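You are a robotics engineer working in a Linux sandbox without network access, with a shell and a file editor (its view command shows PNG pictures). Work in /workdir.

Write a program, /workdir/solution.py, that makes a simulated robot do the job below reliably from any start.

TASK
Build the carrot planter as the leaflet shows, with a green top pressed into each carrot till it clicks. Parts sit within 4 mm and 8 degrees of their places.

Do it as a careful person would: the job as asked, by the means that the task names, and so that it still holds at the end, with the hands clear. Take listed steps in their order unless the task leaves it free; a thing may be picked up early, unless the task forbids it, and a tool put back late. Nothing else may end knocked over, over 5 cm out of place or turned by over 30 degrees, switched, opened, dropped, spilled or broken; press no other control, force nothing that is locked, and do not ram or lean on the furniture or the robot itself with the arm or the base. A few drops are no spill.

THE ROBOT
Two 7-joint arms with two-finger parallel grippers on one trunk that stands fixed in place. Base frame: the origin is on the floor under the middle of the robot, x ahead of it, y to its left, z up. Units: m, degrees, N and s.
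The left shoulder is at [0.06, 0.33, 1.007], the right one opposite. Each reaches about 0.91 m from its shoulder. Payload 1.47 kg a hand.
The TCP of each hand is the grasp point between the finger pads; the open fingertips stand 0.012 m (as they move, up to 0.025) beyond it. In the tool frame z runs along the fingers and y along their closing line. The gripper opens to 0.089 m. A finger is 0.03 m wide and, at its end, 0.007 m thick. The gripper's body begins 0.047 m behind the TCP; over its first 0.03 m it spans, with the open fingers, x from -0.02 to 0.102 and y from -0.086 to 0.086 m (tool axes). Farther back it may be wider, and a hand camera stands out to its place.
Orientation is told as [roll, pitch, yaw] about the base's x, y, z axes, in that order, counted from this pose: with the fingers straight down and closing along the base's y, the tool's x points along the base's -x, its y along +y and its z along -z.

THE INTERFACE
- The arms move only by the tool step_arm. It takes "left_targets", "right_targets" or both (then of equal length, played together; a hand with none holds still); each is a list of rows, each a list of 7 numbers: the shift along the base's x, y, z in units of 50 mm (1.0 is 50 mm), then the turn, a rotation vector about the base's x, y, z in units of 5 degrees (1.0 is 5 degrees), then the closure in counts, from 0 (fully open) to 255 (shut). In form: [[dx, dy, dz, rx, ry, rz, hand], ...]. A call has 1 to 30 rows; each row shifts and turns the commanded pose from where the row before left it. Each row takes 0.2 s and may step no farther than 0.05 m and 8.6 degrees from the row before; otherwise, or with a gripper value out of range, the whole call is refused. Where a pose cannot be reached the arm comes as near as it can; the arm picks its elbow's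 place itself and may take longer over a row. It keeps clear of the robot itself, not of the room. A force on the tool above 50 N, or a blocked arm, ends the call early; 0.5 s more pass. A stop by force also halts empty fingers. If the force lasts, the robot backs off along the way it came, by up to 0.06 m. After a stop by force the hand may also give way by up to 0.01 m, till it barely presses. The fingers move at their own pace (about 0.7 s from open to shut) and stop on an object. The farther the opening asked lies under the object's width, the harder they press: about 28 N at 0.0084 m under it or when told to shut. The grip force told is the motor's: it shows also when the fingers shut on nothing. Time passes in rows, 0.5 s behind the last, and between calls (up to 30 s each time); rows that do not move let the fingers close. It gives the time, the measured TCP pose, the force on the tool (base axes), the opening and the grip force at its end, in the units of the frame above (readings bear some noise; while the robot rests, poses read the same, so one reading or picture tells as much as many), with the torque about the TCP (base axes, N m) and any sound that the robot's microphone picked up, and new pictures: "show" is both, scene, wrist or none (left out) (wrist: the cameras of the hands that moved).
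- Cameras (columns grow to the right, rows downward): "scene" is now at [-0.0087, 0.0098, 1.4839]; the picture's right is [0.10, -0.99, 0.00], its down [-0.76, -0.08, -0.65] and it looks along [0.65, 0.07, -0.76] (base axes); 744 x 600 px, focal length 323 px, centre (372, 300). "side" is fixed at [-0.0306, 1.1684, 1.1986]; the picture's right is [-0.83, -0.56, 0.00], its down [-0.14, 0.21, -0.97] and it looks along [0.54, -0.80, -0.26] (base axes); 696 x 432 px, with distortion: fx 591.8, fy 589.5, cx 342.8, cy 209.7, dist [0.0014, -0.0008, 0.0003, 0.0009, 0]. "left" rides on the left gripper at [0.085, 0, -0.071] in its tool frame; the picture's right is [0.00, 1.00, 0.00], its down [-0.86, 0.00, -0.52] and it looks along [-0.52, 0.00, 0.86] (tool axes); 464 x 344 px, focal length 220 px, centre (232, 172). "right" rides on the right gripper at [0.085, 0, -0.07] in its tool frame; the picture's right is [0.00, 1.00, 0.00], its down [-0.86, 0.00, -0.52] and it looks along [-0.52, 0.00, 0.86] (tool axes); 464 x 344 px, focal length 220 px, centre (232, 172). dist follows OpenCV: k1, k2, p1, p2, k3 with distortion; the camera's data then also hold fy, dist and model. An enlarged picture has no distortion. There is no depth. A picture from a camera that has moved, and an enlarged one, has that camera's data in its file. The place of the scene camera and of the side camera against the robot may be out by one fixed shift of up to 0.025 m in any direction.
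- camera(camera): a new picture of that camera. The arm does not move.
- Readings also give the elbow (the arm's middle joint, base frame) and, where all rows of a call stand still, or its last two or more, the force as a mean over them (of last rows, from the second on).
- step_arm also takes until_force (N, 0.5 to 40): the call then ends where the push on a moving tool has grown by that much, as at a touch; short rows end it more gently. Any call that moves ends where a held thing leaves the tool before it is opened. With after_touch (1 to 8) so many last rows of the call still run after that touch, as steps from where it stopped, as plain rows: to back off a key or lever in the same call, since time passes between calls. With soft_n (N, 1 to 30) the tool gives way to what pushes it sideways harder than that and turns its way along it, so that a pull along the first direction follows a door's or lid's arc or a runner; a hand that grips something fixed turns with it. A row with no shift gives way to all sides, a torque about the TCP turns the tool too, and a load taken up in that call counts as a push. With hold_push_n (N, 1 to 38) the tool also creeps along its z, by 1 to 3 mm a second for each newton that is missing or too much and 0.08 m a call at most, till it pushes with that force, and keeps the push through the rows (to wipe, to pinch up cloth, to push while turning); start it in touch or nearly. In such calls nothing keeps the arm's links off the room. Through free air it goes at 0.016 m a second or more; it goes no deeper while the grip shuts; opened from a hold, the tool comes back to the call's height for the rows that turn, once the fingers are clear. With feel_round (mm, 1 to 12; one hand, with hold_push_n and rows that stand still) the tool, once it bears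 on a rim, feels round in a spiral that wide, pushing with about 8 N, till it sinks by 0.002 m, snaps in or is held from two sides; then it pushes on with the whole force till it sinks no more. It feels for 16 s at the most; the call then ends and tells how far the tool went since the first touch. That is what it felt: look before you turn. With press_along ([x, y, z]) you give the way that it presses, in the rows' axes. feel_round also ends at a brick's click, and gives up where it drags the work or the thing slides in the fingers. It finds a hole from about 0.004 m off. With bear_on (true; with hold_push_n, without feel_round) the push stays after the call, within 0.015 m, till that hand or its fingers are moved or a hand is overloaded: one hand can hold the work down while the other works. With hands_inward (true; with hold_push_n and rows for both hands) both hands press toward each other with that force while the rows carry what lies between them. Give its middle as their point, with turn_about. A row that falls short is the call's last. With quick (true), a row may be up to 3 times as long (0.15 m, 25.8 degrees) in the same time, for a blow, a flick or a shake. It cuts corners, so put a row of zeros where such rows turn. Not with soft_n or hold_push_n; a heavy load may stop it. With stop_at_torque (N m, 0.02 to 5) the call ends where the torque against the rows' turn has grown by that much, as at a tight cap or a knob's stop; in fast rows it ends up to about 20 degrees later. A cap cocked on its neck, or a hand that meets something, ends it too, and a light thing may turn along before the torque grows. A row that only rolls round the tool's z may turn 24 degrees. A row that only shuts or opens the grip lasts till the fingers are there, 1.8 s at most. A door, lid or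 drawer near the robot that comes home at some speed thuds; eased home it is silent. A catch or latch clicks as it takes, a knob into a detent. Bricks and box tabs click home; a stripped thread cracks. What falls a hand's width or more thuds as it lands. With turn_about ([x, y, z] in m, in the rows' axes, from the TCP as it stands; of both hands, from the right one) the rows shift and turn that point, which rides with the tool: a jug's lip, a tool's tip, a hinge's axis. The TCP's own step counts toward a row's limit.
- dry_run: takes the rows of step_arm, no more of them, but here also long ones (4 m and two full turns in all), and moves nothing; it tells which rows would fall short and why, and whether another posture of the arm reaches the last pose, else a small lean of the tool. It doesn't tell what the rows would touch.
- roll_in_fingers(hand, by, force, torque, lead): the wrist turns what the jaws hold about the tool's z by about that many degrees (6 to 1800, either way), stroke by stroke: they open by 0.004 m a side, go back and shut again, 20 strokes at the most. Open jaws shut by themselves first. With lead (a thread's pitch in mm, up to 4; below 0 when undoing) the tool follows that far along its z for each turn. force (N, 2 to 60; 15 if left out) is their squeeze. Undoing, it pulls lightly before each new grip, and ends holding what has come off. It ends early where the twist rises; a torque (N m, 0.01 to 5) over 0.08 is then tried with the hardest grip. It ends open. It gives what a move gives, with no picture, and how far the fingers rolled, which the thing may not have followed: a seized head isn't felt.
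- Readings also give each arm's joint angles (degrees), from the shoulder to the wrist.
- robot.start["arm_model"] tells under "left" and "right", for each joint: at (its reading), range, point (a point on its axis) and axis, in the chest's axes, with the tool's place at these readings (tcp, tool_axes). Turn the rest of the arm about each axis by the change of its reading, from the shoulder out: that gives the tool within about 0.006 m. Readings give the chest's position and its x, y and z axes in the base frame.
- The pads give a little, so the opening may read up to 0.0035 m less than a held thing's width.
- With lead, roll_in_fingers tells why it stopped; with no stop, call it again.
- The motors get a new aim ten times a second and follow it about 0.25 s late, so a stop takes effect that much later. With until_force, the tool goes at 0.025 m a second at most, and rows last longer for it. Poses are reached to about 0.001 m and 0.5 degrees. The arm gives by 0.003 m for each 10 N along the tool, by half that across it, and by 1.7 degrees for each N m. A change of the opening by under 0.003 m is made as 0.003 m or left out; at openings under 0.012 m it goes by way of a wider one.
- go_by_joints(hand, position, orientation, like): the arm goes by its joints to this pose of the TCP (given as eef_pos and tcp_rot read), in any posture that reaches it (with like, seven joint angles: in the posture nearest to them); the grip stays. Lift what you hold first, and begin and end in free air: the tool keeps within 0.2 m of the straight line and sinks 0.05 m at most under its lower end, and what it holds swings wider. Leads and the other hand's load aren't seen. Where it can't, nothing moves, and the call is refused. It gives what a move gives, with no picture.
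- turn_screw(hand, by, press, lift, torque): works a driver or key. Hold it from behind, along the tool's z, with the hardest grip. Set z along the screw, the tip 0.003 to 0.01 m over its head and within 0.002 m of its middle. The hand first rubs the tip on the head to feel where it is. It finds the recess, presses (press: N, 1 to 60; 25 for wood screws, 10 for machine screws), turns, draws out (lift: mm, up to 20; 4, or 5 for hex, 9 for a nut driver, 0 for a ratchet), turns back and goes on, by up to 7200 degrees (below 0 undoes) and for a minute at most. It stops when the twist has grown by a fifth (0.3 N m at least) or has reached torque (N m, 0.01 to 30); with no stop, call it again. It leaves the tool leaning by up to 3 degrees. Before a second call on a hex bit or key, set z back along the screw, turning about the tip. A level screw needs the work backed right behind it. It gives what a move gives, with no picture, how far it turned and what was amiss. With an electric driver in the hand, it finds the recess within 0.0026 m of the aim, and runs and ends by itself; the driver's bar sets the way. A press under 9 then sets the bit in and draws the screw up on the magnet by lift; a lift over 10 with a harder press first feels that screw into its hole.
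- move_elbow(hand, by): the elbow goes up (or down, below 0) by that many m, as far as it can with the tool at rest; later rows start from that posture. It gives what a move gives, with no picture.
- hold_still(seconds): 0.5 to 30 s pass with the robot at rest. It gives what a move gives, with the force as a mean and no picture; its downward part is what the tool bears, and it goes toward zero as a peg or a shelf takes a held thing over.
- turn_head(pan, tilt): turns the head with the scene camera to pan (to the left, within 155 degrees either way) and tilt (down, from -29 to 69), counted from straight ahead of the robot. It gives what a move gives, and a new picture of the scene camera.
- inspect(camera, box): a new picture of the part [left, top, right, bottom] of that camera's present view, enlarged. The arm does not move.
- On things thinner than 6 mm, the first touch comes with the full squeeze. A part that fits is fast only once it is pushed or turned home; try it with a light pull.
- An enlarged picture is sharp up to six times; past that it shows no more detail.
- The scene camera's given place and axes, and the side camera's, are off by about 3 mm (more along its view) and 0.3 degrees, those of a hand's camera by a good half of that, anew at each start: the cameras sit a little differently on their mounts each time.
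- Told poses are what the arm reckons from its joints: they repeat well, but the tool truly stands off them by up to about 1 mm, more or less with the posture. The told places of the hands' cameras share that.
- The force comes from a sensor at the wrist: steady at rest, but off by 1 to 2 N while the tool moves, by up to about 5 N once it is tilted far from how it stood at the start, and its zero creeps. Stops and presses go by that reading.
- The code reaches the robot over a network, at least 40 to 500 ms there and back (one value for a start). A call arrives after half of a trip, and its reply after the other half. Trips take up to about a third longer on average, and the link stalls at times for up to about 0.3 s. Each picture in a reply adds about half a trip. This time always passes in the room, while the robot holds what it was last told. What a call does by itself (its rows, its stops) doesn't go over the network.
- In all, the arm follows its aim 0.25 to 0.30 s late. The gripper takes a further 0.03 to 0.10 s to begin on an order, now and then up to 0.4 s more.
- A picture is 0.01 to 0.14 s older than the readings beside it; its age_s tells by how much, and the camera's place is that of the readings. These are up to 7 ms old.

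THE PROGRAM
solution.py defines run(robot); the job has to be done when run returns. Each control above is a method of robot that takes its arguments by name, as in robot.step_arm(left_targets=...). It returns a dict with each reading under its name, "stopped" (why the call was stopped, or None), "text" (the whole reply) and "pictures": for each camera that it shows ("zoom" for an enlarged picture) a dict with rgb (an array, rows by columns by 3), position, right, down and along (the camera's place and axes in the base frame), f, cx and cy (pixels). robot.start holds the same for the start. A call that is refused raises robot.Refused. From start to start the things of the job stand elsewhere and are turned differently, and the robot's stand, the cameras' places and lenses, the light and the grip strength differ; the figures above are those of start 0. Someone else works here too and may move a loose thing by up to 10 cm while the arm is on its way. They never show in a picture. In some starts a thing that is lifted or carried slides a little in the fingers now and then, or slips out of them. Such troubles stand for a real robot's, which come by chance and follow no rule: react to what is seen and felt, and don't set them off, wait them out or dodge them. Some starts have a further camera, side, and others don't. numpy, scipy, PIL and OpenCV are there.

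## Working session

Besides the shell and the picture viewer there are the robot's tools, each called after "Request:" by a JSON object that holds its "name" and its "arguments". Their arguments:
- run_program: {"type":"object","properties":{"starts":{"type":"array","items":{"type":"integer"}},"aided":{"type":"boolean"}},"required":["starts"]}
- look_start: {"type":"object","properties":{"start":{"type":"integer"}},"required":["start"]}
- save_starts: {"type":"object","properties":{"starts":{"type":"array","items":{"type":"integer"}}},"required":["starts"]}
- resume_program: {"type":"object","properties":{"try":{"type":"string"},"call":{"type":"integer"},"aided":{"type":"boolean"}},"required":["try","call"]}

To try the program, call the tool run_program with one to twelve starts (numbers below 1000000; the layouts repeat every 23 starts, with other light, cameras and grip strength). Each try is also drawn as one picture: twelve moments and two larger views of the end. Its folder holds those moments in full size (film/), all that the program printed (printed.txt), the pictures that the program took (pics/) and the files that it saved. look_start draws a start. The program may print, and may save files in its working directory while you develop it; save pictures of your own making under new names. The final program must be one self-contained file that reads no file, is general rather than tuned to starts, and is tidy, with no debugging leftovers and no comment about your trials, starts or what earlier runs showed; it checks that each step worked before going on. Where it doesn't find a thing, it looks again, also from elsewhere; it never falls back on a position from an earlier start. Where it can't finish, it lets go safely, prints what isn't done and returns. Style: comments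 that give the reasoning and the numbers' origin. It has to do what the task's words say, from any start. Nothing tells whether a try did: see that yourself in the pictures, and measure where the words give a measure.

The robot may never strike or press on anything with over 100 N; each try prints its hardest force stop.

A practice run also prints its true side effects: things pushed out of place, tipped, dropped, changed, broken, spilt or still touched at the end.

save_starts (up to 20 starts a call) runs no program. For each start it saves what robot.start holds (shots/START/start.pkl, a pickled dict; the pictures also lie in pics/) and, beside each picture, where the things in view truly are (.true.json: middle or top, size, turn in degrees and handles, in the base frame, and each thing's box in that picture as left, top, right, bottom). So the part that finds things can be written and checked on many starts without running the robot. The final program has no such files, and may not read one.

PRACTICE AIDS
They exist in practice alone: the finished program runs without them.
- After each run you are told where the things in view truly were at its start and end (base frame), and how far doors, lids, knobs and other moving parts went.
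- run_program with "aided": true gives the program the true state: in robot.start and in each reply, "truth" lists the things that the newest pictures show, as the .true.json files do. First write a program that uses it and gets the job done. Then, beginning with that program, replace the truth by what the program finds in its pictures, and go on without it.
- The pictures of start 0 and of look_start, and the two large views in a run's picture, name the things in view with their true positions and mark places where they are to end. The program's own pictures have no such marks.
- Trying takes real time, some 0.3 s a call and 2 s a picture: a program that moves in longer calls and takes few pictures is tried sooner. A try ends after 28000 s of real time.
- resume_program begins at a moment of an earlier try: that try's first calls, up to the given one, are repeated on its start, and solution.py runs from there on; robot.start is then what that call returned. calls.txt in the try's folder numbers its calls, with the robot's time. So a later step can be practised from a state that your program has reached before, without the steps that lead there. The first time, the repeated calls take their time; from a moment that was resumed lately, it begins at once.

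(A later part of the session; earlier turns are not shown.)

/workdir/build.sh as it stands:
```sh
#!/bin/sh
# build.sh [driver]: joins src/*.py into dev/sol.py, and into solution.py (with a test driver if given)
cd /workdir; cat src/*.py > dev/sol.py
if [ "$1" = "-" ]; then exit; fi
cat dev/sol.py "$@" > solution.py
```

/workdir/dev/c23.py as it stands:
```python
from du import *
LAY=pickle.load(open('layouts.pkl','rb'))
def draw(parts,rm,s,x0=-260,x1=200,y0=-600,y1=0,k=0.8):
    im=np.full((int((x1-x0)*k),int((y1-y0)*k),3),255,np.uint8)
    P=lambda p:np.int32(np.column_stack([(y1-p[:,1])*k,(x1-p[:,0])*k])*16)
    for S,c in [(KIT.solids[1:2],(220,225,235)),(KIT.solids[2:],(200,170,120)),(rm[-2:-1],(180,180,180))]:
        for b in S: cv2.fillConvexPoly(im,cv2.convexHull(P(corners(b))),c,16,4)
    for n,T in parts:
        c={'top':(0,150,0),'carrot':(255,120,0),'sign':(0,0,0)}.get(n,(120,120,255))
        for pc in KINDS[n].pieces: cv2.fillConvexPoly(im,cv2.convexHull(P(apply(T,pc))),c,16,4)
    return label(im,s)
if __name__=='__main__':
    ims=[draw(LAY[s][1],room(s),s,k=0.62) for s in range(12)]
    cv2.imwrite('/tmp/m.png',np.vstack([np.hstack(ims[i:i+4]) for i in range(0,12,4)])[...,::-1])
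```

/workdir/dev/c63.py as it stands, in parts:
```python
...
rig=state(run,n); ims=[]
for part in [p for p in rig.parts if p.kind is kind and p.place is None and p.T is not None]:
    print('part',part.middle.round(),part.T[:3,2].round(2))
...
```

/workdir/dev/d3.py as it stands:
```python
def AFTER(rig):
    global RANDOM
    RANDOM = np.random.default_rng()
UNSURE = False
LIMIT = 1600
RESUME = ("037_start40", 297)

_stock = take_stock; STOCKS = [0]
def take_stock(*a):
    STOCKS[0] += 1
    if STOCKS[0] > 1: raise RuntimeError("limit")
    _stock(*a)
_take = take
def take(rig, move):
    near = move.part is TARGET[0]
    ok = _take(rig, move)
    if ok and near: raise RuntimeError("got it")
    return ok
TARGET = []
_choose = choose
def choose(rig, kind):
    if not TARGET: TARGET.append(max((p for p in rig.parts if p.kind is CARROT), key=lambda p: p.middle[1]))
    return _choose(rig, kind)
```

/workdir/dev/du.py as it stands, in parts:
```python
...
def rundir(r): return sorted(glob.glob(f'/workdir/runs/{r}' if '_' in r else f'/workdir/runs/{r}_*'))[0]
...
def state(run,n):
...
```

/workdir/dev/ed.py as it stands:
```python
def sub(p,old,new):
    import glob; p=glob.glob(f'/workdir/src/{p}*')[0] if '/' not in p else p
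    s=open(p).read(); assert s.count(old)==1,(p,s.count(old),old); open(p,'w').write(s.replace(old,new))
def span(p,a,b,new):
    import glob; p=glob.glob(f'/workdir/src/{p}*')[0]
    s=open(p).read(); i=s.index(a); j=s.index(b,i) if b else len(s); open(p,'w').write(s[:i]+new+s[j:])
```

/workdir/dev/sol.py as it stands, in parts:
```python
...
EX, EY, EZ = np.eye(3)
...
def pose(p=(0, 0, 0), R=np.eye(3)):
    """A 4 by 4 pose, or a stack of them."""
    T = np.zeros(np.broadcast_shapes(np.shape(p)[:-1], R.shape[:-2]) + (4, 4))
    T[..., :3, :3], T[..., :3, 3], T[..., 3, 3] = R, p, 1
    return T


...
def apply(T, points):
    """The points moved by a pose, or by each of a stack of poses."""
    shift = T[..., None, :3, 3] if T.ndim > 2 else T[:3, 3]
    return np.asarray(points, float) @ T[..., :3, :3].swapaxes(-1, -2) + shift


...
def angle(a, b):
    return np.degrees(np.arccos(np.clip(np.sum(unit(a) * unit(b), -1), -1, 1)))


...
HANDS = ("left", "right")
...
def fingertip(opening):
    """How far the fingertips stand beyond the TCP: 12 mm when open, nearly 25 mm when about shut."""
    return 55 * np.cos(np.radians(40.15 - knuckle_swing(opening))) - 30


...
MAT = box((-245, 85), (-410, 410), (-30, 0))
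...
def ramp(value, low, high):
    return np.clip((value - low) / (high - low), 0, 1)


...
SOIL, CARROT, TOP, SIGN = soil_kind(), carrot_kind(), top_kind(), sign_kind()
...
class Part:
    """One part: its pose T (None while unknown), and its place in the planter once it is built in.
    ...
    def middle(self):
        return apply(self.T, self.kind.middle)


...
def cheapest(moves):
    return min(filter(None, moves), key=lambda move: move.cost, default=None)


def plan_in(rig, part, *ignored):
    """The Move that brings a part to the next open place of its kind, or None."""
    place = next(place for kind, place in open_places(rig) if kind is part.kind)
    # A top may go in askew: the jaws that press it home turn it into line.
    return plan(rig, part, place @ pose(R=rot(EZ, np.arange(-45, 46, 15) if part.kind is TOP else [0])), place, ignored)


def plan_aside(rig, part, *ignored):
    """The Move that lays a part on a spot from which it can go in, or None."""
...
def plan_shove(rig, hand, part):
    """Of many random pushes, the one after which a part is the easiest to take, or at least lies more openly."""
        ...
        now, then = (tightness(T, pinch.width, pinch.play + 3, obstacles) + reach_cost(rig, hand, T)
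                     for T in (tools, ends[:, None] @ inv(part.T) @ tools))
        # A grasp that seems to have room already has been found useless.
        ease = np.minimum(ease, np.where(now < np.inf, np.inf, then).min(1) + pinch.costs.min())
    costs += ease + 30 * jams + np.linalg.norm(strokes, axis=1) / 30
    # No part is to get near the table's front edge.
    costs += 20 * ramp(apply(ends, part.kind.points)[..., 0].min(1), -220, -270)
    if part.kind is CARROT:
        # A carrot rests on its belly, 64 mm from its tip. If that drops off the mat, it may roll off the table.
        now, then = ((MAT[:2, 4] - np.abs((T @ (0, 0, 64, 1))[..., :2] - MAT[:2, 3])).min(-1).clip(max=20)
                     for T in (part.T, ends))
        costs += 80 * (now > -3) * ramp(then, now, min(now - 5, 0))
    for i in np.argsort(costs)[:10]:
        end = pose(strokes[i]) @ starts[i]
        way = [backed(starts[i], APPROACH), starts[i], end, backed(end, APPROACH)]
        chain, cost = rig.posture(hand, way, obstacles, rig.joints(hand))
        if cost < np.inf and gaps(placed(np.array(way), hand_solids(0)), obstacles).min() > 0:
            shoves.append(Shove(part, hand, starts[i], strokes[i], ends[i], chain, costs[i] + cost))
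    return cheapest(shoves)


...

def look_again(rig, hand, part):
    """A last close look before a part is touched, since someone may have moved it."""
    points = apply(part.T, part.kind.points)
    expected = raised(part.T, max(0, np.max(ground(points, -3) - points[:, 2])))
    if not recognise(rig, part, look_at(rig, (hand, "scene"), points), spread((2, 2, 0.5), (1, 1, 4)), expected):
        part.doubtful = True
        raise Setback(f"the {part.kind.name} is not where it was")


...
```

Request:
{"name": "resume_program", "arguments": {"try": "037_start40", "call": 297, "aided": true}}

```text
start 40: the program ran to its end; ended at 637 s after 20 calls; force stops 0; side effects: cp carrot2 is still touched; picture: runs/039_start40/film.png
truly, at the start (base frame, m): long side panel middle [0.598, -0.003, 0.775], turned -93.0 degrees; short end panel middle [0.575, 0.249, 0.775], turned -93.0 degrees; long side panel middle [0.552, 0.0, 0.775], turned -93.0 degrees; short end panel middle [0.58, 0.329, 0.775], turned -93.0 degrees; soil board middle [0.488, 0.004, 0.764], turned -93.0 degrees; wooden carrot middle [0.627, 0.378, 0.76], turned 173.0 degrees; wooden carrot middle [0.491, 0.221, 0.76], turned 115.0 degrees; wooden carrot middle [0.727, 0.393, 0.76], turned 90.0 degrees; wooden carrot middle [0.846, 0.33, 0.752], turned 173.0 degrees; wooden carrot middle [0.494, 0.277, 0.76], turned 144.0 degrees; garden sign middle [0.718, -0.301, 0.811], turned -93.0 degrees; carrot top middle [0.668, -0.272, 0.754], turned 33.0 degrees; carrot top middle [0.517, -0.284, 0.754], turned 168.0 degrees; carrot top middle [0.656, -0.379, 0.754], turned 8.0 degrees; carrot top middle [0.782, -0.291, 0.749], turned -75.0 degrees; carrot top middle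 [0.701, -0.38, 0.754], turned 84.0 degrees
truly, at the end (base frame, m): long side panel middle [0.717, 0.011, 0.791], turned -93.0 degrees; long side panel middle [0.666, 0.012, 0.791], turned 87.0 degrees; short end panel middle [0.699, 0.134, 0.791], turned -3.0 degrees; soil board middle [0.691, 0.012, 0.822], turned 87.0 degrees; wooden carrot middle [0.692, 0.012, 0.806], turned 89.0 degrees; wooden carrot middle [0.689, -0.03, 0.806], turned 128.0 degrees; wooden carrot middle [0.778, 0.396, 0.81], turned 85.0 degrees; wooden carrot middle [0.846, 0.33, 0.752], turned 173.0 degrees; wooden carrot middle [0.694, 0.054, 0.806], turned 20.0 degrees; garden sign middle [0.718, -0.301, 0.811], turned -93.0 degrees; carrot top middle [0.668, -0.272, 0.754], turned 33.0 degrees; carrot top middle [0.517, -0.284, 0.754], turned 168.0 degrees; carrot top middle [0.656, -0.379, 0.754], turned 8.0 degrees; carrot top middle [0.782, -0.291, 0.749], turned -75.0 degrees; carrot top middle [0.701, -0.38, 0.754], turned 84.0 degrees; planter frame middle [0.69, -0.008, 0.789], turned -93.0 degrees
ck (most recent call last):
  File "solution.py", line 2279, in run
    rig = restore(robot, *RESUME); AFTER(rig); build(rig); print("END", len(open_places(rig)))
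                                               ~~~~~^^^^^
  File "solution.py", line 2139, in build
    elif take(rig, move):
         ~~~~^^^^^^^^^^^
  File "solution.py", line 2301, in take
    if ok and near: raise RuntimeError("got it")
                    ^^^^^^^^^^^^^^^^^^^^^^^^^^^^
RuntimeError: got it

calls 317 real in calls 45 cpu 38
```

Request:
{"name": "resume_program", "arguments": {"try": "037_start40", "call": 297, "aided": true}}

```text
start 40: the program ran to its end; ended at 636 s after 20 calls; force stops 0; side effects: cp carrot2 is still touched; picture: runs/040_start40/film.png
truly, at the start (base frame, m): long side panel middle [0.598, -0.003, 0.775], turned -93.0 degrees; short end panel middle [0.575, 0.249, 0.775], turned -93.0 degrees; long side panel middle [0.552, 0.0, 0.775], turned -93.0 degrees; short end panel middle [0.58, 0.329, 0.775], turned -93.0 degrees; soil board middle [0.488, 0.004, 0.764], turned -93.0 degrees; wooden carrot middle [0.627, 0.378, 0.76], turned 173.0 degrees; wooden carrot middle [0.491, 0.221, 0.76], turned 115.0 degrees; wooden carrot middle [0.727, 0.393, 0.76], turned 90.0 degrees; wooden carrot middle [0.846, 0.33, 0.752], turned 173.0 degrees; wooden carrot middle [0.494, 0.277, 0.76], turned 144.0 degrees; garden sign middle [0.718, -0.301, 0.811], turned -93.0 degrees; carrot top middle [0.668, -0.272, 0.754], turned 33.0 degrees; carrot top middle [0.517, -0.284, 0.754], turned 168.0 degrees; carrot top middle [0.656, -0.379, 0.754], turned 8.0 degrees; carrot top middle [0.782, -0.291, 0.749], turned -75.0 degrees; carrot top middle [0.701, -0.38, 0.754], turned 84.0 degrees
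truly, at the end (base frame, m): long side panel middle [0.717, 0.011, 0.791], turned -93.0 degrees; long side panel middle [0.666, 0.012, 0.791], turned 87.0 degrees; short end panel middle [0.699, 0.134, 0.791], turned -3.0 degrees; soil board middle [0.691, 0.012, 0.822], turned 87.0 degrees; wooden carrot middle [0.692, 0.012, 0.806], turned 89.0 degrees; wooden carrot middle [0.689, -0.03, 0.806], turned 128.0 degrees; wooden carrot middle [0.775, 0.394, 0.81], turned 89.0 degrees; wooden carrot middle [0.846, 0.33, 0.752], turned 173.0 degrees; wooden carrot middle [0.694, 0.054, 0.806], turned 20.0 degrees; garden sign middle [0.718, -0.301, 0.811], turned -93.0 degrees; carrot top middle [0.668, -0.272, 0.754], turned 33.0 degrees; carrot top middle [0.517, -0.284, 0.754], turned 168.0 degrees; carrot top middle [0.656, -0.379, 0.754], turned 8.0 degrees; carrot top middle [0.782, -0.291, 0.749], turned -75.0 degrees; carrot top middle [0.701, -0.38, 0.754], turned 84.0 degrees; planter frame middle [0.69, -0.008, 0.789], turned -93.0 degrees
ck (most recent call last):
  File "solution.py", line 2279, in run
    rig = restore(robot, *RESUME); AFTER(rig); build(rig); print("END", len(open_places(rig)))
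                                               ~~~~~^^^^^
  File "solution.py", line 2139, in build
    elif take(rig, move):
         ~~~~^^^^^^^^^^^
  File "solution.py", line 2301, in take
    if ok and near: raise RuntimeError("got it")
                    ^^^^^^^^^^^^^^^^^^^^^^^^^^^^
RuntimeError: got it

calls 317 real in calls 44 cpu 41
```

```bash
cd /workdir && for r in 038 039 040; do echo == $r; head -n -16 runs/${r}_start40/printed.txt | cut -c1-170; done
```

```text
== 038
297 SHOVE carrot [ 12. 403.  13.] by [73.  1.  0.] t9 turn 9 c10 563.7
  [301] seen 2v 55/57 carrot [-37.2 401.6   8. ] tilt 85.1 share 0.99 moved [ 0.2  0.3 -1.1] [ 0.1 -0.6  0. ] err [-1.53  0.55 -1.29] 85
  [303] short by [ 0.1  0.5 -0.9] [ 0.2 -0.1  0.3]
  [307] laid carrot [-25.  391.1   6.9] tilt 85.1 share 1.00 moved [0. 0. 0.] [0. 0. 0.] err [-1.43  0.4  -2.26] 86
  [307]    off [33.9 39.5]
307 SHOVE carrot [ 24. 401.  11.] by [49. -8.  0.] t13 turn 6 c12 614.7
  [311] seen 2v 46/62 carrot [-25.3 390.9   7.6] tilt 85.1 share 0.97 moved [-0.3 -0.3  0.7] [-0.   0.   0.1] err [-1.69  0.19 -1.59] 86
  [313] short by [-0.5  0.2 -0.4] [ 0.3 -0.2 -0.1]
  [317] laid carrot [-19.5 393.4   7.9] tilt 85.1 share 1.00 moved [0. 0. 0.] [0. 0. 0.] err [-1.48  0.05 -1.26] 85
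  [317]    off [24.4  3.3]
317 ASIDE carrot [ 30. 401.  12.] l w29 d6.0 o10 tilt 28>5 az166 slide 0 cost 17.2 664.4
  [324] seen 2v 32/59 carrot [-19.5 393.9   7.9] tilt 84.9 share 0.98 moved [-0.1  0.4 -0.1] [-0.  -0.1 -0.4] err [-1.5   0.09 -1.2 ] 85
  [327] short by [ 0.6 -0.2  0.2] [0.1 0.1 0.1] [-1.5  0.   0. ]
== 039
297 SHOVE carrot [ 12. 403.  13.] by [66.  8.  0.] t0 turn 13 c12 563.7
  [301] seen 2v 37/67 carrot [-37.1 401.4   8.3] tilt 85.3 share 1.00 moved [ 0.3  0.1 -0.7] [ 0.  -0.4  0.1] err [-1.39  0.42 -1.04] 85
  [303] short by [ 0.   0.4 -0.4] [-0.   0.2  0. ]
  [307] laid carrot [ 13.9 409.3   8.5] tilt 85.6 share 1.00 moved [0. 0. 0.] [0. 0. 0.] err [-1.18  0.32 -1.12] 85
  [307]    off [ 4.7 10.2]
307 carrot [ 64. 408.  12.] l w29 d5.0 o-8 tilt 18>100 az-15 slide 12 cost 21.3 615.3
  [312] seen 2v 72/76 carrot [ 14.1 409.2   8.9] tilt 85.8 share 0.97 moved [ 0.2 -0.1  0.4] [ 0.   0.2 -0.1] err [-0.99  0.16 -0.93] 85
  [315] short by [-0.1 -0.4  0.3] [ 0.3 -0.4  0.1] [0. 0. 0.]
== 040
297 SHOVE carrot [ 12. 403.  13.] by [57.  5.  0.] t9 turn 8 c10 563.7
  [302] seen 2v 45/57 carrot [-37.4 401.4   8.5] tilt 85.4 share 0.99 moved [ 0.   0.1 -0.5] [ 0.  -0.3 -0. ] err [-1.68  0.37 -0.96] 85
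  [304] short by [ 0.4 -0.5 -0.4] [-0.1  0.1 -0.1]
  [308] laid carrot [ 11.3 404.3   8.5] tilt 85.8 share 1.00 moved [0. 0. 0.] [0. 0. 0.] err [-0.83 -0.41 -1.24] 86
  [308]    off [6.1 8.8]
308 carrot [ 61. 406.  12.] l w29 d5.0 o-8 tilt 30>100 az-15 slide 12 cost 20.3 616.8
  [312] seen 2v 67/72 carrot [ 11.6 404.1   8.9] tilt 86.0 share 0.95 moved [ 0.2 -0.1  0.4] [-0.1  0.3  0. ] err [-0.59 -0.48 -1.11] 86
  [315] short by [0.3 0.3 0. ] [ 0.1 -0.6  0.1] [0. 0. 0.]
```

```bash
cd /workdir/dev && cat > e77.py <<'E'
from ed import *
span('60','''        # A carrot rests on its belly''','''    for i in np.argsort(costs)[:10]:''','''        # A carrot rests on its belly, 64 mm from its tip. If that drops off the mat, it may roll off the table. It
        # has to stay away from the edge also if it rolls along with the fingers instead of swinging out of them.
        now, *then = ((MAT[:2, 4] - np.abs((T @ (0, 0, 64, 1))[..., :2] - MAT[:2, 3])).min(-1).clip(max=20)
                      for T in (part.T, ends, pose(strokes) @ part.T))
        costs += 50 * (now > -3) * ramp(np.array(then), now, min(now - 5, 0)).sum(0)
''')
E
python e77.py; ../build.sh -; sed -i 's/p.place is None and p.T is not None\]:/p.place is None and p.T is not None][-1:]:/' c63.py; python c63.py 037_start40 297 7
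```

```text
part [ 12. 403.  13.] [1.   0.04 0.07]
[-85.  -1.   0.] [ 84. 406.   5.] tilt 14.0 c 19.3 thick end [-37. 401.  15.] then 9.238375810823083 9
[-64.  -1.   0.] [ 79. 417.  17.] tilt 23.0 c 24.4 thick end [-10. 401.  15.] then 9.52366587264384 7
[-58.   0.   0.] [ 81. 405.  16.] tilt 17.0 c 23.0 thick end [ -9. 404.  15.] then 10.47423686684124 6
[-59.  -6.   0.] [ 81. 420.  22.] tilt 17.0 c 14.2 thick end [ -8. 401.  15.] then 9.86661471520075 6
[-74. -13.   0.] [ 81. 427.  20.] tilt 29.0 c 14.7 thick end [-20. 403.  15.] then 10.498758326329568 7
[-72. -11.   0.] [ 73. 425.  28.] tilt 25.0 c 13.7 thick end [-11. 402.  15.] then 10.05954388536059 7
[-66.  -1.   0.] [ 80. 418.  25.] tilt 27.0 c 13.4 thick end [-18. 402.  15.] then 10.314175974737784 7
```

View /tmp/m.png

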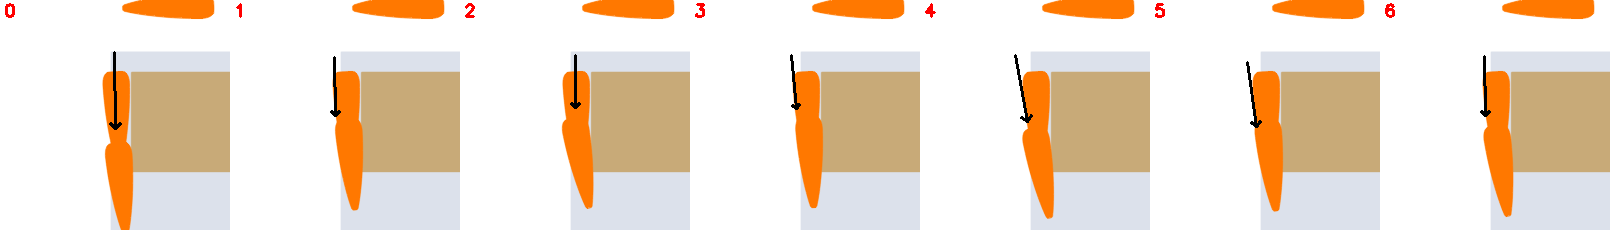

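```bash
cd /workdir && ./build.sh dev/drv_common.py dev/d3.py
```

```text
(no output)
```

Request:
{"name": "resume_program", "arguments": {"try": "037_start40", "call": 297, "aided": true}}

```text
start 40: the program ran to its end; ended at 778 s after 70 calls; force stops 0; side effects: cp carrot2 is still touched; picture: runs/041_start40/film.png
truly, at the start (base frame, m): long side panel middle [0.598, -0.003, 0.775], turned -93.0 degrees; short end panel middle [0.575, 0.249, 0.775], turned -93.0 degrees; long side panel middle [0.552, 0.0, 0.775], turned -93.0 degrees; short end panel middle [0.58, 0.329, 0.775], turned -93.0 degrees; soil board middle [0.488, 0.004, 0.764], turned -93.0 degrees; wooden carrot middle [0.627, 0.378, 0.76], turned 173.0 degrees; wooden carrot middle [0.491, 0.221, 0.76], turned 115.0 degrees; wooden carrot middle [0.727, 0.393, 0.76], turned 90.0 degrees; wooden carrot middle [0.846, 0.33, 0.752], turned 173.0 degrees; wooden carrot middle [0.494, 0.277, 0.76], turned 144.0 degrees; garden sign middle [0.718, -0.301, 0.811], turned -93.0 degrees; carrot top middle [0.668, -0.272, 0.754], turned 33.0 degrees; carrot top middle [0.517, -0.284, 0.754], turned 168.0 degrees; carrot top middle [0.656, -0.379, 0.754], turned 8.0 degrees; carrot top middle [0.782, -0.291, 0.749], turned -75.0 degrees; carrot top middle [0.701, -0.38, 0.754], turned 84.0 degrees
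truly, at the end (base frame, m): long side panel middle [0.717, 0.011, 0.791], turned -93.0 degrees; short end panel middle [0.684, -0.111, 0.791], turned -3.0 degrees; long side panel middle [0.666, 0.012, 0.791], turned 87.0 degrees; short end panel middle [0.699, 0.134, 0.791], turned -3.0 degrees; soil board middle [0.691, 0.012, 0.822], turned 87.0 degrees; wooden carrot middle [0.692, 0.012, 0.806], turned 89.0 degrees; wooden carrot middle [0.689, -0.03, 0.806], turned 128.0 degrees; wooden carrot middle [0.722, 0.394, 0.81], turned 88.0 degrees; wooden carrot middle [0.846, 0.33, 0.752], turned 173.0 degrees; wooden carrot middle [0.694, 0.054, 0.806], turned 20.0 degrees; garden sign middle [0.718, -0.301, 0.811], turned -93.0 degrees; carrot top middle [0.668, -0.272, 0.754], turned 33.0 degrees; carrot top middle [0.517, -0.284, 0.754], turned 168.0 degrees; carrot top middle [0.656, -0.379, 0.754], turned 8.0 degrees; carrot top middle [0.782, -0.291, 0.749], turned -75.0 degrees; carrot top middle [0.701, -0.38, 0.754], turned 84.0 degrees
 (most recent call last):
  File "solution.py", line 2280, in run
    rig = restore(robot, *RESUME); AFTER(rig); build(rig); print("END", len(open_places(rig)))
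                                               ~~~~~^^^^^
  File "solution.py", line 2140, in build
    elif take(rig, move):
         ~~~~^^^^^^^^^^^
  File "solution.py", line 2302, in take
    if ok and near: raise RuntimeError("got it")
                    ^^^^^^^^^^^^^^^^^^^^^^^^^^^^
RuntimeError: got it

calls 367 real in calls 133 cpu 112
```

Request:
{"name": "resume_program", "arguments": {"try": "037_start40", "call": 297, "aided": true}}

```text
start 40: the program ran to its end; ended at 666 s after 21 calls; force stops 0; side effects: cp carrot2 is still touched; picture: runs/042_start40/film.png
truly, at the start (base frame, m): long side panel middle [0.598, -0.003, 0.775], turned -93.0 degrees; short end panel middle [0.575, 0.249, 0.775], turned -93.0 degrees; long side panel middle [0.552, 0.0, 0.775], turned -93.0 degrees; short end panel middle [0.58, 0.329, 0.775], turned -93.0 degrees; soil board middle [0.488, 0.004, 0.764], turned -93.0 degrees; wooden carrot middle [0.627, 0.378, 0.76], turned 173.0 degrees; wooden carrot middle [0.491, 0.221, 0.76], turned 115.0 degrees; wooden carrot middle [0.727, 0.393, 0.76], turned 90.0 degrees; wooden carrot middle [0.846, 0.33, 0.752], turned 173.0 degrees; wooden carrot middle [0.494, 0.277, 0.76], turned 144.0 degrees; garden sign middle [0.718, -0.301, 0.811], turned -93.0 degrees; carrot top middle [0.668, -0.272, 0.754], turned 33.0 degrees; carrot top middle [0.517, -0.284, 0.754], turned 168.0 degrees; carrot top middle [0.656, -0.379, 0.754], turned 8.0 degrees; carrot top middle [0.782, -0.291, 0.749], turned -75.0 degrees; carrot top middle [0.701, -0.38, 0.754], turned 84.0 degrees
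truly, at the end (base frame, m): long side panel middle [0.717, 0.011, 0.791], turned -93.0 degrees; short end panel middle [0.684, -0.111, 0.791], turned -3.0 degrees; long side panel middle [0.666, 0.012, 0.791], turned 87.0 degrees; short end panel middle [0.699, 0.134, 0.791], turned -3.0 degrees; soil board middle [0.691, 0.012, 0.822], turned 87.0 degrees; wooden carrot middle [0.692, 0.012, 0.806], turned 89.0 degrees; wooden carrot middle [0.689, -0.03, 0.806], turned 128.0 degrees; wooden carrot middle [0.654, 0.394, 0.81], turned 92.0 degrees; wooden carrot middle [0.846, 0.33, 0.752], turned 173.0 degrees; wooden carrot middle [0.694, 0.054, 0.806], turned 20.0 degrees; garden sign middle [0.718, -0.301, 0.811], turned -93.0 degrees; carrot top middle [0.668, -0.272, 0.754], turned 33.0 degrees; carrot top middle [0.517, -0.284, 0.754], turned 168.0 degrees; carrot top middle [0.656, -0.379, 0.754], turned 8.0 degrees; carrot top middle [0.782, -0.291, 0.749], turned -75.0 degrees; carrot top middle [0.701, -0.38, 0.754], turned 84.0 degrees
ck (most recent call last):
  File "solution.py", line 2280, in run
    rig = restore(robot, *RESUME); AFTER(rig); build(rig); print("END", len(open_places(rig)))
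                                               ~~~~~^^^^^
  File "solution.py", line 2140, in build
    elif take(rig, move):
         ~~~~^^^^^^^^^^^
  File "solution.py", line 2302, in take
    if ok and near: raise RuntimeError("got it")
                    ^^^^^^^^^^^^^^^^^^^^^^^^^^^^
RuntimeError: got it

calls 318 real in calls 65 cpu 66
```

Request:
{"name": "resume_program", "arguments": {"try": "037_start40", "call": 297, "aided": true}}

```text
start 40: the program ran to its end; ended at 657 s after 20 calls; force stops 0; side effects: cp carrot2 is still touched; picture: runs/043_start40/film.png
truly, at the start (base frame, m): long side panel middle [0.598, -0.003, 0.775], turned -93.0 degrees; short end panel middle [0.575, 0.249, 0.775], turned -93.0 degrees; long side panel middle [0.552, 0.0, 0.775], turned -93.0 degrees; short end panel middle [0.58, 0.329, 0.775], turned -93.0 degrees; soil board middle [0.488, 0.004, 0.764], turned -93.0 degrees; wooden carrot middle [0.627, 0.378, 0.76], turned 173.0 degrees; wooden carrot middle [0.491, 0.221, 0.76], turned 115.0 degrees; wooden carrot middle [0.727, 0.393, 0.76], turned 90.0 degrees; wooden carrot middle [0.846, 0.33, 0.752], turned 173.0 degrees; wooden carrot middle [0.494, 0.277, 0.76], turned 144.0 degrees; garden sign middle [0.718, -0.301, 0.811], turned -93.0 degrees; carrot top middle [0.668, -0.272, 0.754], turned 33.0 degrees; carrot top middle [0.517, -0.284, 0.754], turned 168.0 degrees; carrot top middle [0.656, -0.379, 0.754], turned 8.0 degrees; carrot top middle [0.782, -0.291, 0.749], turned -75.0 degrees; carrot top middle [0.701, -0.38, 0.754], turned 84.0 degrees
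truly, at the end (base frame, m): long side panel middle [0.717, 0.011, 0.791], turned -93.0 degrees; long side panel middle [0.666, 0.012, 0.791], turned 87.0 degrees; short end panel middle [0.699, 0.134, 0.791], turned -3.0 degrees; soil board middle [0.691, 0.012, 0.822], turned 87.0 degrees; wooden carrot middle [0.692, 0.012, 0.806], turned 89.0 degrees; wooden carrot middle [0.689, -0.03, 0.806], turned 128.0 degrees; wooden carrot middle [0.729, 0.395, 0.81], turned 96.0 degrees; wooden carrot middle [0.846, 0.33, 0.752], turned 173.0 degrees; wooden carrot middle [0.694, 0.054, 0.806], turned 20.0 degrees; garden sign middle [0.718, -0.301, 0.811], turned -93.0 degrees; carrot top middle [0.668, -0.272, 0.754], turned 33.0 degrees; carrot top middle [0.517, -0.284, 0.754], turned 168.0 degrees; carrot top middle [0.656, -0.379, 0.754], turned 8.0 degrees; carrot top middle [0.782, -0.291, 0.749], turned -75.0 degrees; carrot top middle [0.701, -0.38, 0.754], turned 84.0 degrees; planter frame middle [0.69, -0.008, 0.789], turned -93.0 degrees
ck (most recent call last):
  File "solution.py", line 2280, in run
    rig = restore(robot, *RESUME); AFTER(rig); build(rig); print("END", len(open_places(rig)))
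                                               ~~~~~^^^^^
  File "solution.py", line 2140, in build
    elif take(rig, move):
         ~~~~^^^^^^^^^^^
  File "solution.py", line 2302, in take
    if ok and near: raise RuntimeError("got it")
                    ^^^^^^^^^^^^^^^^^^^^^^^^^^^^
RuntimeError: got it

calls 317 real in calls 57 cpu 62
```

```bash
cd /workdir && for r in 041 042 043; do echo == $r; head -n -16 runs/${r}_start40/printed.txt | cut -c1-170; done
```

```text
== 041
297 SHOVE carrot [ 12. 403.  13.] by [ 50. -21.   0.] t1 turn 4 c12 563.7
  [304] seen 2v 57/70 carrot [-37.1 401.4   8.6] tilt 85.3 share 0.99 moved [ 0.3  0.1 -0.5] [-0.  -0.4 -0.1] err [-1.4   0.25 -0.84] 85
  [306] short by [ 0.4 -0.1  0.2] [0.1 0.2 0.3]
  [310] laid carrot [ -9.4 400.9  10.7] tilt 87.6 share 1.00 moved [0. 0. 0.] [0. 0. 0.] err [18.    5.66 -0.69] 85
  [310]    off [9.7 3.4]
310 carrot [ 40. 407.  13.] l w29 d5.0 o-8 tilt 28>100 az-15 slide 12 cost 20.7 619.5
  [315] seen 2v 26/70 carrot [ -9.1 401.   10.9] tilt 87.6 share 0.34 moved [0.2 0.1 0.3] [ 0.   0.1 -0.5] err [18.29  5.3  -0.48] 85
Setback: the carrot is not where it was
  [343] stock carrot [ 40. 407.  13.] [ 21. 401.  13.]
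343 SHOVE carrot [ 21. 401.  13.] by [-70. -11.   0.] t25 turn 0 c14 674.8
  [348] seen 2v 49/53 carrot [-28.4 393.2   8.8] tilt 85.6 share 0.96 moved [ 0.2 -0.  -0. ] [-0.1  0.1  0.1] err [-1.37 -0.07 -0.81] 85
  [350] short by [ 0.4 -0.4 -0.5] [ 0.2 -0.3  0.2]
  [354] laid carrot [-41.6 405.6   8. ] tilt 85.1 share 1.00 moved [0. 0. 0.] [0. 0. 0.] err [-1.79 -0.37 -1.15] 86
  [354]    off [48.  26.1]
354 ASIDE carrot [  8. 403.  12.] l w18 d3.0 o0 tilt 39>5 az95 slide 0 cost 19.8 728.4
  [362] seen 2v 49/62 carrot [-41.8 405.4   8. ] tilt 85.4 share 0.94 moved [-0.2 -0.2 -0. ] [0.1 0.3 0.5] err [-2.   -0.15 -1.42] 86
  [365] short by [-0.6 -0.4 -0.6] [ 0.4 -0.1 -0. ] [ 0.  0. -1.]
== 042
297 SHOVE carrot [ 12. 403.  13.] by [-84.  -1.   0.] t17 turn 12 c16 563.7
  [301] seen 2v 50/72 carrot [-37.  401.6   8.8] tilt 85.7 share 1.00 moved [ 0.3  0.3 -0.3] [ 0.1 -0.1 -0.1] err [-1.32  0.45 -0.93] 85
  [303] short by [ 0.6 -0.1 -0.4] [ 0.2  0.  -0.2]
  [307] laid carrot [-110.2  397.     8.3] tilt 85.6 share 1.00 moved [0. 0. 0.] [0. 0. 0.] err [-1.57  0.23 -1.38] 86
  [307]    off [15.3 16.3]
307 ASIDE carrot [-60. 400.  12.] l w22 d6.0 o0 tilt 39>5 az95 slide 0 cost 8.9 617.5
  [313] seen 2v 63/66 carrot [-110.4  397.     7.8] tilt 85.0 share 0.96 moved [-0.2  0.  -0.5] [ 0.1 -0.5 -0.1] err [-1.85  0.14 -1.39] 86
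  [316] short by [ 0.3 -0.1  0.1] [0.5 0.  0.1] [0. 0. 0.]
== 043
297 SHOVE carrot [ 12. 403.  13.] by [ 34. -28.   0.] t19 turn 4 c12 563.7
  [301] seen 2v 46/66 carrot [-36.8 401.4   8.8] tilt 85.7 share 0.96 moved [ 0.6  0.1 -0.2] [-0.1 -0.   0. ] err [-1.1   0.38 -0.93] 85
  [303] short by [ 0.5 -0.  -0.5] [ 0.3  0.2 -0.1]
  [307] laid carrot [-34.  396.3   8.5] tilt 85.4 share 1.00 moved [0. 0. 0.] [0. 0. 0.] err [-0.89 -0.21 -1.03] 85
  [307]    off [27.3  5.3]
307 ASIDE carrot [ 15. 405.  12.] l w29 d3.0 o-10 tilt 73>25 az166 slide 0 cost 15.8 613.1
  [312] seen 2v 58/70 carrot [-34.1 396.4   8.8] tilt 85.6 share 0.99 moved [-0.1  0.1  0.3] [-0.1  0.2 -0.1] err [-0.94 -0.19 -0.91] 85
  [315] short by [0.6 0.1 0. ] [-0.   0.4 -0.3] [0. 0. 0.]
```

```bash
cd /workdir/dev && grep -n "class Part" -B2 -A22 ../src/*.py; grep -H "SHOVE" ../runs/03[0-7]*/printed.txt | cut -c9-120
```

```text
../src/50_rig.py-11-
../src/50_rig.py-12-
../src/50_rig.py:13:class Part:
../src/50_rig.py-14-    """One part: its pose T (None while unknown), and its place in the planter once it is built in.
../src/50_rig.py-15-
../src/50_rig.py-16-    A `doubtful` pose only says where to look first. `tries` lists the hand and the pinch of each attempt since the
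../src/50_rig.py-17-    part came to lie where it does.
../src/50_rig.py-18-    """
../src/50_rig.py-19-
../src/50_rig.py-20-    def __init__(self, kind, T):
../src/50_rig.py-21-        self.kind, self.T, self.place = kind, T, None
../src/50_rig.py-22-        self.tries, self.clicked, self.doubtful = [], False, True
../src/50_rig.py-23-
../src/50_rig.py-24-    @property
../src/50_rig.py-25-    def solids(self):
../src/50_rig.py-26-        return placed(self.T, self.kind.solids)
../src/50_rig.py-27-
../src/50_rig.py-28-    @property
../src/50_rig.py-29-    def middle(self):
../src/50_rig.py-30-        return apply(self.T, self.kind.middle)
../src/50_rig.py-31-
../src/50_rig.py-32-
../src/50_rig.py-33-class Rig:
../src/50_rig.py-34-    """The robot among the parts. All poses that go in and out are in the kit's frame."""
../src/50_rig.py-35-
031_start53/printed.txt:750 SHOVE top [107. -93.  -2.] by [ 2. 61.  0.] t8 turn 23 c45 1194.5
031_start53/printed.txt:762 SHOVE top [106. -85.  -2.] by [ -2. -59.   0.] t31 turn 24 c40 1235.7
031_start53/printed.txt:773 SHOVE top [  97. -119.   -2.] by [ 14. -46.   0.] t1 turn 17 c31 1277.2
031_start53/printed.txt:784 SHOVE top [ 100. -153.   -2.] by [30.  1.  0.] t35 turn 7 c19 1314.4
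031_start53/printed.txt:798 SHOVE top [ 100. -153.   -2.] by [21. -3.  0.] t26 turn 4 c19 1353.4
031_start53/printed.txt:811 SHOVE top [ 101. -153.   -2.] by [ -5. -59.   0.] t33 turn 5 c24 1392.0
031_start53/printed.txt:824 SHOVE top [ 105. -175.   -2.] by [ -1. -61.   0.] t30 turn 8 c23 1429.9
033_start73/printed.txt:407 SHOVE carrot [-61. 315.  12.] by [ 1. 75.  0.] t3 turn 3 c11 706.3
033_start78/printed.txt:358 SHOVE carrot [-63. 277.  13.] by [ -6. -60.   0.] t2 turn 10 c12 573.0
037_start37/printed.txt:326 SHOVE carrot [ 24. 206.  12.] by [79.  2.  0.] t0 turn 5 c9 660.4
037_start38/printed.txt:390 SHOVE carrot [ 97. 162.   5.] by [53. 50.  0.] t1 turn 13 c20 601.8
037_start40/printed.txt:297 SHOVE carrot [ 12. 403.  13.] by [-65.  32.   0.] t32 turn 37 c10 562.1
037_start40/printed.txt:308 SHOVE carrot [ -7. 401.  12.] by [29. 54.  0.] t0 turn 39 c9 619.8
037_start40/printed.txt:381 SHOVE carrot [136. 347.   5.] by [ 72. -45.   0.] t41 turn 63 c20 804.4
```

```bash
cd /workdir/dev && cat > e78.py <<'E'
from ed import *
sub('50','''        self.tries, self.clicked, self.doubtful = [], False, True''','''        self.tries, self.shoves, self.clicked, self.doubtful = [], 0, False, True''')
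span('60','''        # A carrot rests on its belly''','''        now, *then''','''        # A carrot rests on its belly, 64 mm from its tip. If that drops off the mat, it may roll off the table, so
        # this is a last resort. It may also roll along with the fingers instead of swinging out of them.
''')
sub('60','costs += 50 * (now > -3)','costs += 50 * 0.75 ** part.shoves * (now > -3)')
sub('70','''    look_again(rig, hand, part)
    start = pose(''','''    look_again(rig, hand, part)
    part.shoves += 1
    start = pose(''')
E
python e78.py; ../build.sh -
cat > c64.py <<'E'
from c23 import *
K=5; ims=[]
for run,n,c in [('033_start73',407,(-61,315)),('033_start78',358,(-63,277)),('037_start37',326,(24,206)),('037_start38',390,(97,162))]:
    S=pickle.load(open(rundir(run)+'/states.pkl','rb')); n=max(k for k in S if k!='lenses' and k<=n)
    rig=state(run,n); kind=CARROT
    part=min([p for p in rig.parts if p.kind is kind and p.T is not None],key=lambda p:np.linalg.norm(p.middle[:2]-c))
    print('part',part.middle.round(),part.T[:3,2].round(2))
    for k in range(K):
        t=time.time(); m=cheapest(plan_shove(rig,h,part) for h in HANDS for _ in range(2))
        if not m: print(None); continue
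        ok=plan_in(rig,Part(kind,m.goal),part) or plan_aside(rig,Part(kind,m.goal),part)
        print(m.stroke.round(),apply(m.start,fingertip(0)*EZ).round(),'tilt',angle(m.start[:3,2],-EZ).round(),'c',round(m.cost,1),'belly',apply(m.goal,64*EZ).round(),'then',ok and round(ok.cost),round(time.time()-t))
        c=part.middle
        im=draw([(p.kind.name,p.T) for p in rig.parts if p.T is not None]+[(kind.name,m.goal)],rig.room,k,c[0]-130,c[0]+130,c[1]-130,c[1]+130,0.9)
        P=lambda p:tuple(np.int32([(c[1]+130-p[1])*0.9,(c[0]+130-p[0])*0.9]).tolist())
        a=apply(m.start,fingertip(0)*EZ); cv2.arrowedLine(im,P(a),P(a+m.stroke),(0,0,0),2); ims.append(im[:230,:230])
ims+=[0*ims[0]]*(-len(ims)%K)
cv2.imwrite('/tmp/m.png',np.vstack([np.hstack(ims[i:i+K]) for i in range(0,len(ims),K)])[...,::-1])
E
python c64.py
```

```text
part [-61. 315.  12.] [-0.05 -1.    0.08]
[ 7. 83.  0.] [-76. 251.  16.] tilt 4.0 c 10.3 belly [-60. 378.  14.] then 8 14
[ 5. 73.  0.] [-80. 248.   3.] tilt 1.0 c 11.0 belly [-60. 368.  14.] then 9 13
[ 3. 73.  0.] [-76. 246.  15.] tilt 1.0 c 10.1 belly [-60. 364.  14.] then 9 12
[-0. 68.  0.] [-67. 246.  23.] tilt 1.0 c 10.1 belly [-60. 359.  14.] then 9 12
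[-15.  83.   0.] [-75. 248.  10.] tilt 1.0 c 11.3 belly [-63. 366.  14.] then 9 13
part [-63. 277.  13.] [-0.01  1.    0.08]
[  2. -75.   0.] [-79. 341.  20.] tilt 3.0 c 10.8 belly [-60. 233.  14.] then 8 16
[  2. -68.   0.] [-77. 346.  18.] tilt 13.0 c 11.7 belly [-60. 233.  14.] then 8 16
[ -3. -85.   0.] [-67. 350.   6.] tilt 15.0 c 10.6 belly [-66. 221.  14.] then 12 14
[ -3. -85.   0.] [-67. 345.  14.] tilt 0.0 c 11.0 belly [-69. 217.  14.] then 7 18
[  3. -51.   0.] [-74. 346.  22.] tilt 2.0 c 11.5 belly [-61. 249.  14.] then 11 16
part [ 24. 206.  12.] [ 0.98 -0.17  0.08]
[25. 18.  0.] [ 32. 186.  25.] tilt 13.0 c 12.8 belly [ 58. 210.  13.] then 14 13
[-76.  -4.   0.] [ 85. 202.  26.] tilt 11.0 c 14.8 belly [-29. 207.  13.] then 9 14
[-78.   1.   0.] [ 95. 195.  12.] tilt 10.0 c 17.9 belly [-28. 207.  13.] then 9 16
[-81.  10.   0.] [ 98. 194.  11.] tilt 8.0 c 18.2 belly [-33. 209.  13.] then 10 15
[19. 26.  0.] [ 19. 177.  24.] tilt 18.0 c 12.6 belly [ 56. 210.  13.] then 14 12
part [ 97. 162.   5.] [0.17 0.98 0.07]
[61. 28.  0.] [ 68. 184.   6.] tilt 22.0 c 14.5 belly [111. 209.   6.] then 11 11
[16. 74.  0.] [ 81. 101.   3.] tilt 1.0 c 16.7 belly [113. 234.   6.] then 13 10
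[ 9. 62.  0.] [ 77. 100.   3.] tilt 2.0 c 21.0 belly [108. 222.   6.] then 11 10
[72. 42.  0.] [ 74. 179.  17.] tilt 23.0 c 19.6 belly [ 98. 191.   6.] then 14 9
[12. 57.  0.] [ 83. 100.   4.] tilt 0.0 c 16.7 belly [107. 216.   6.] then 12 10
```

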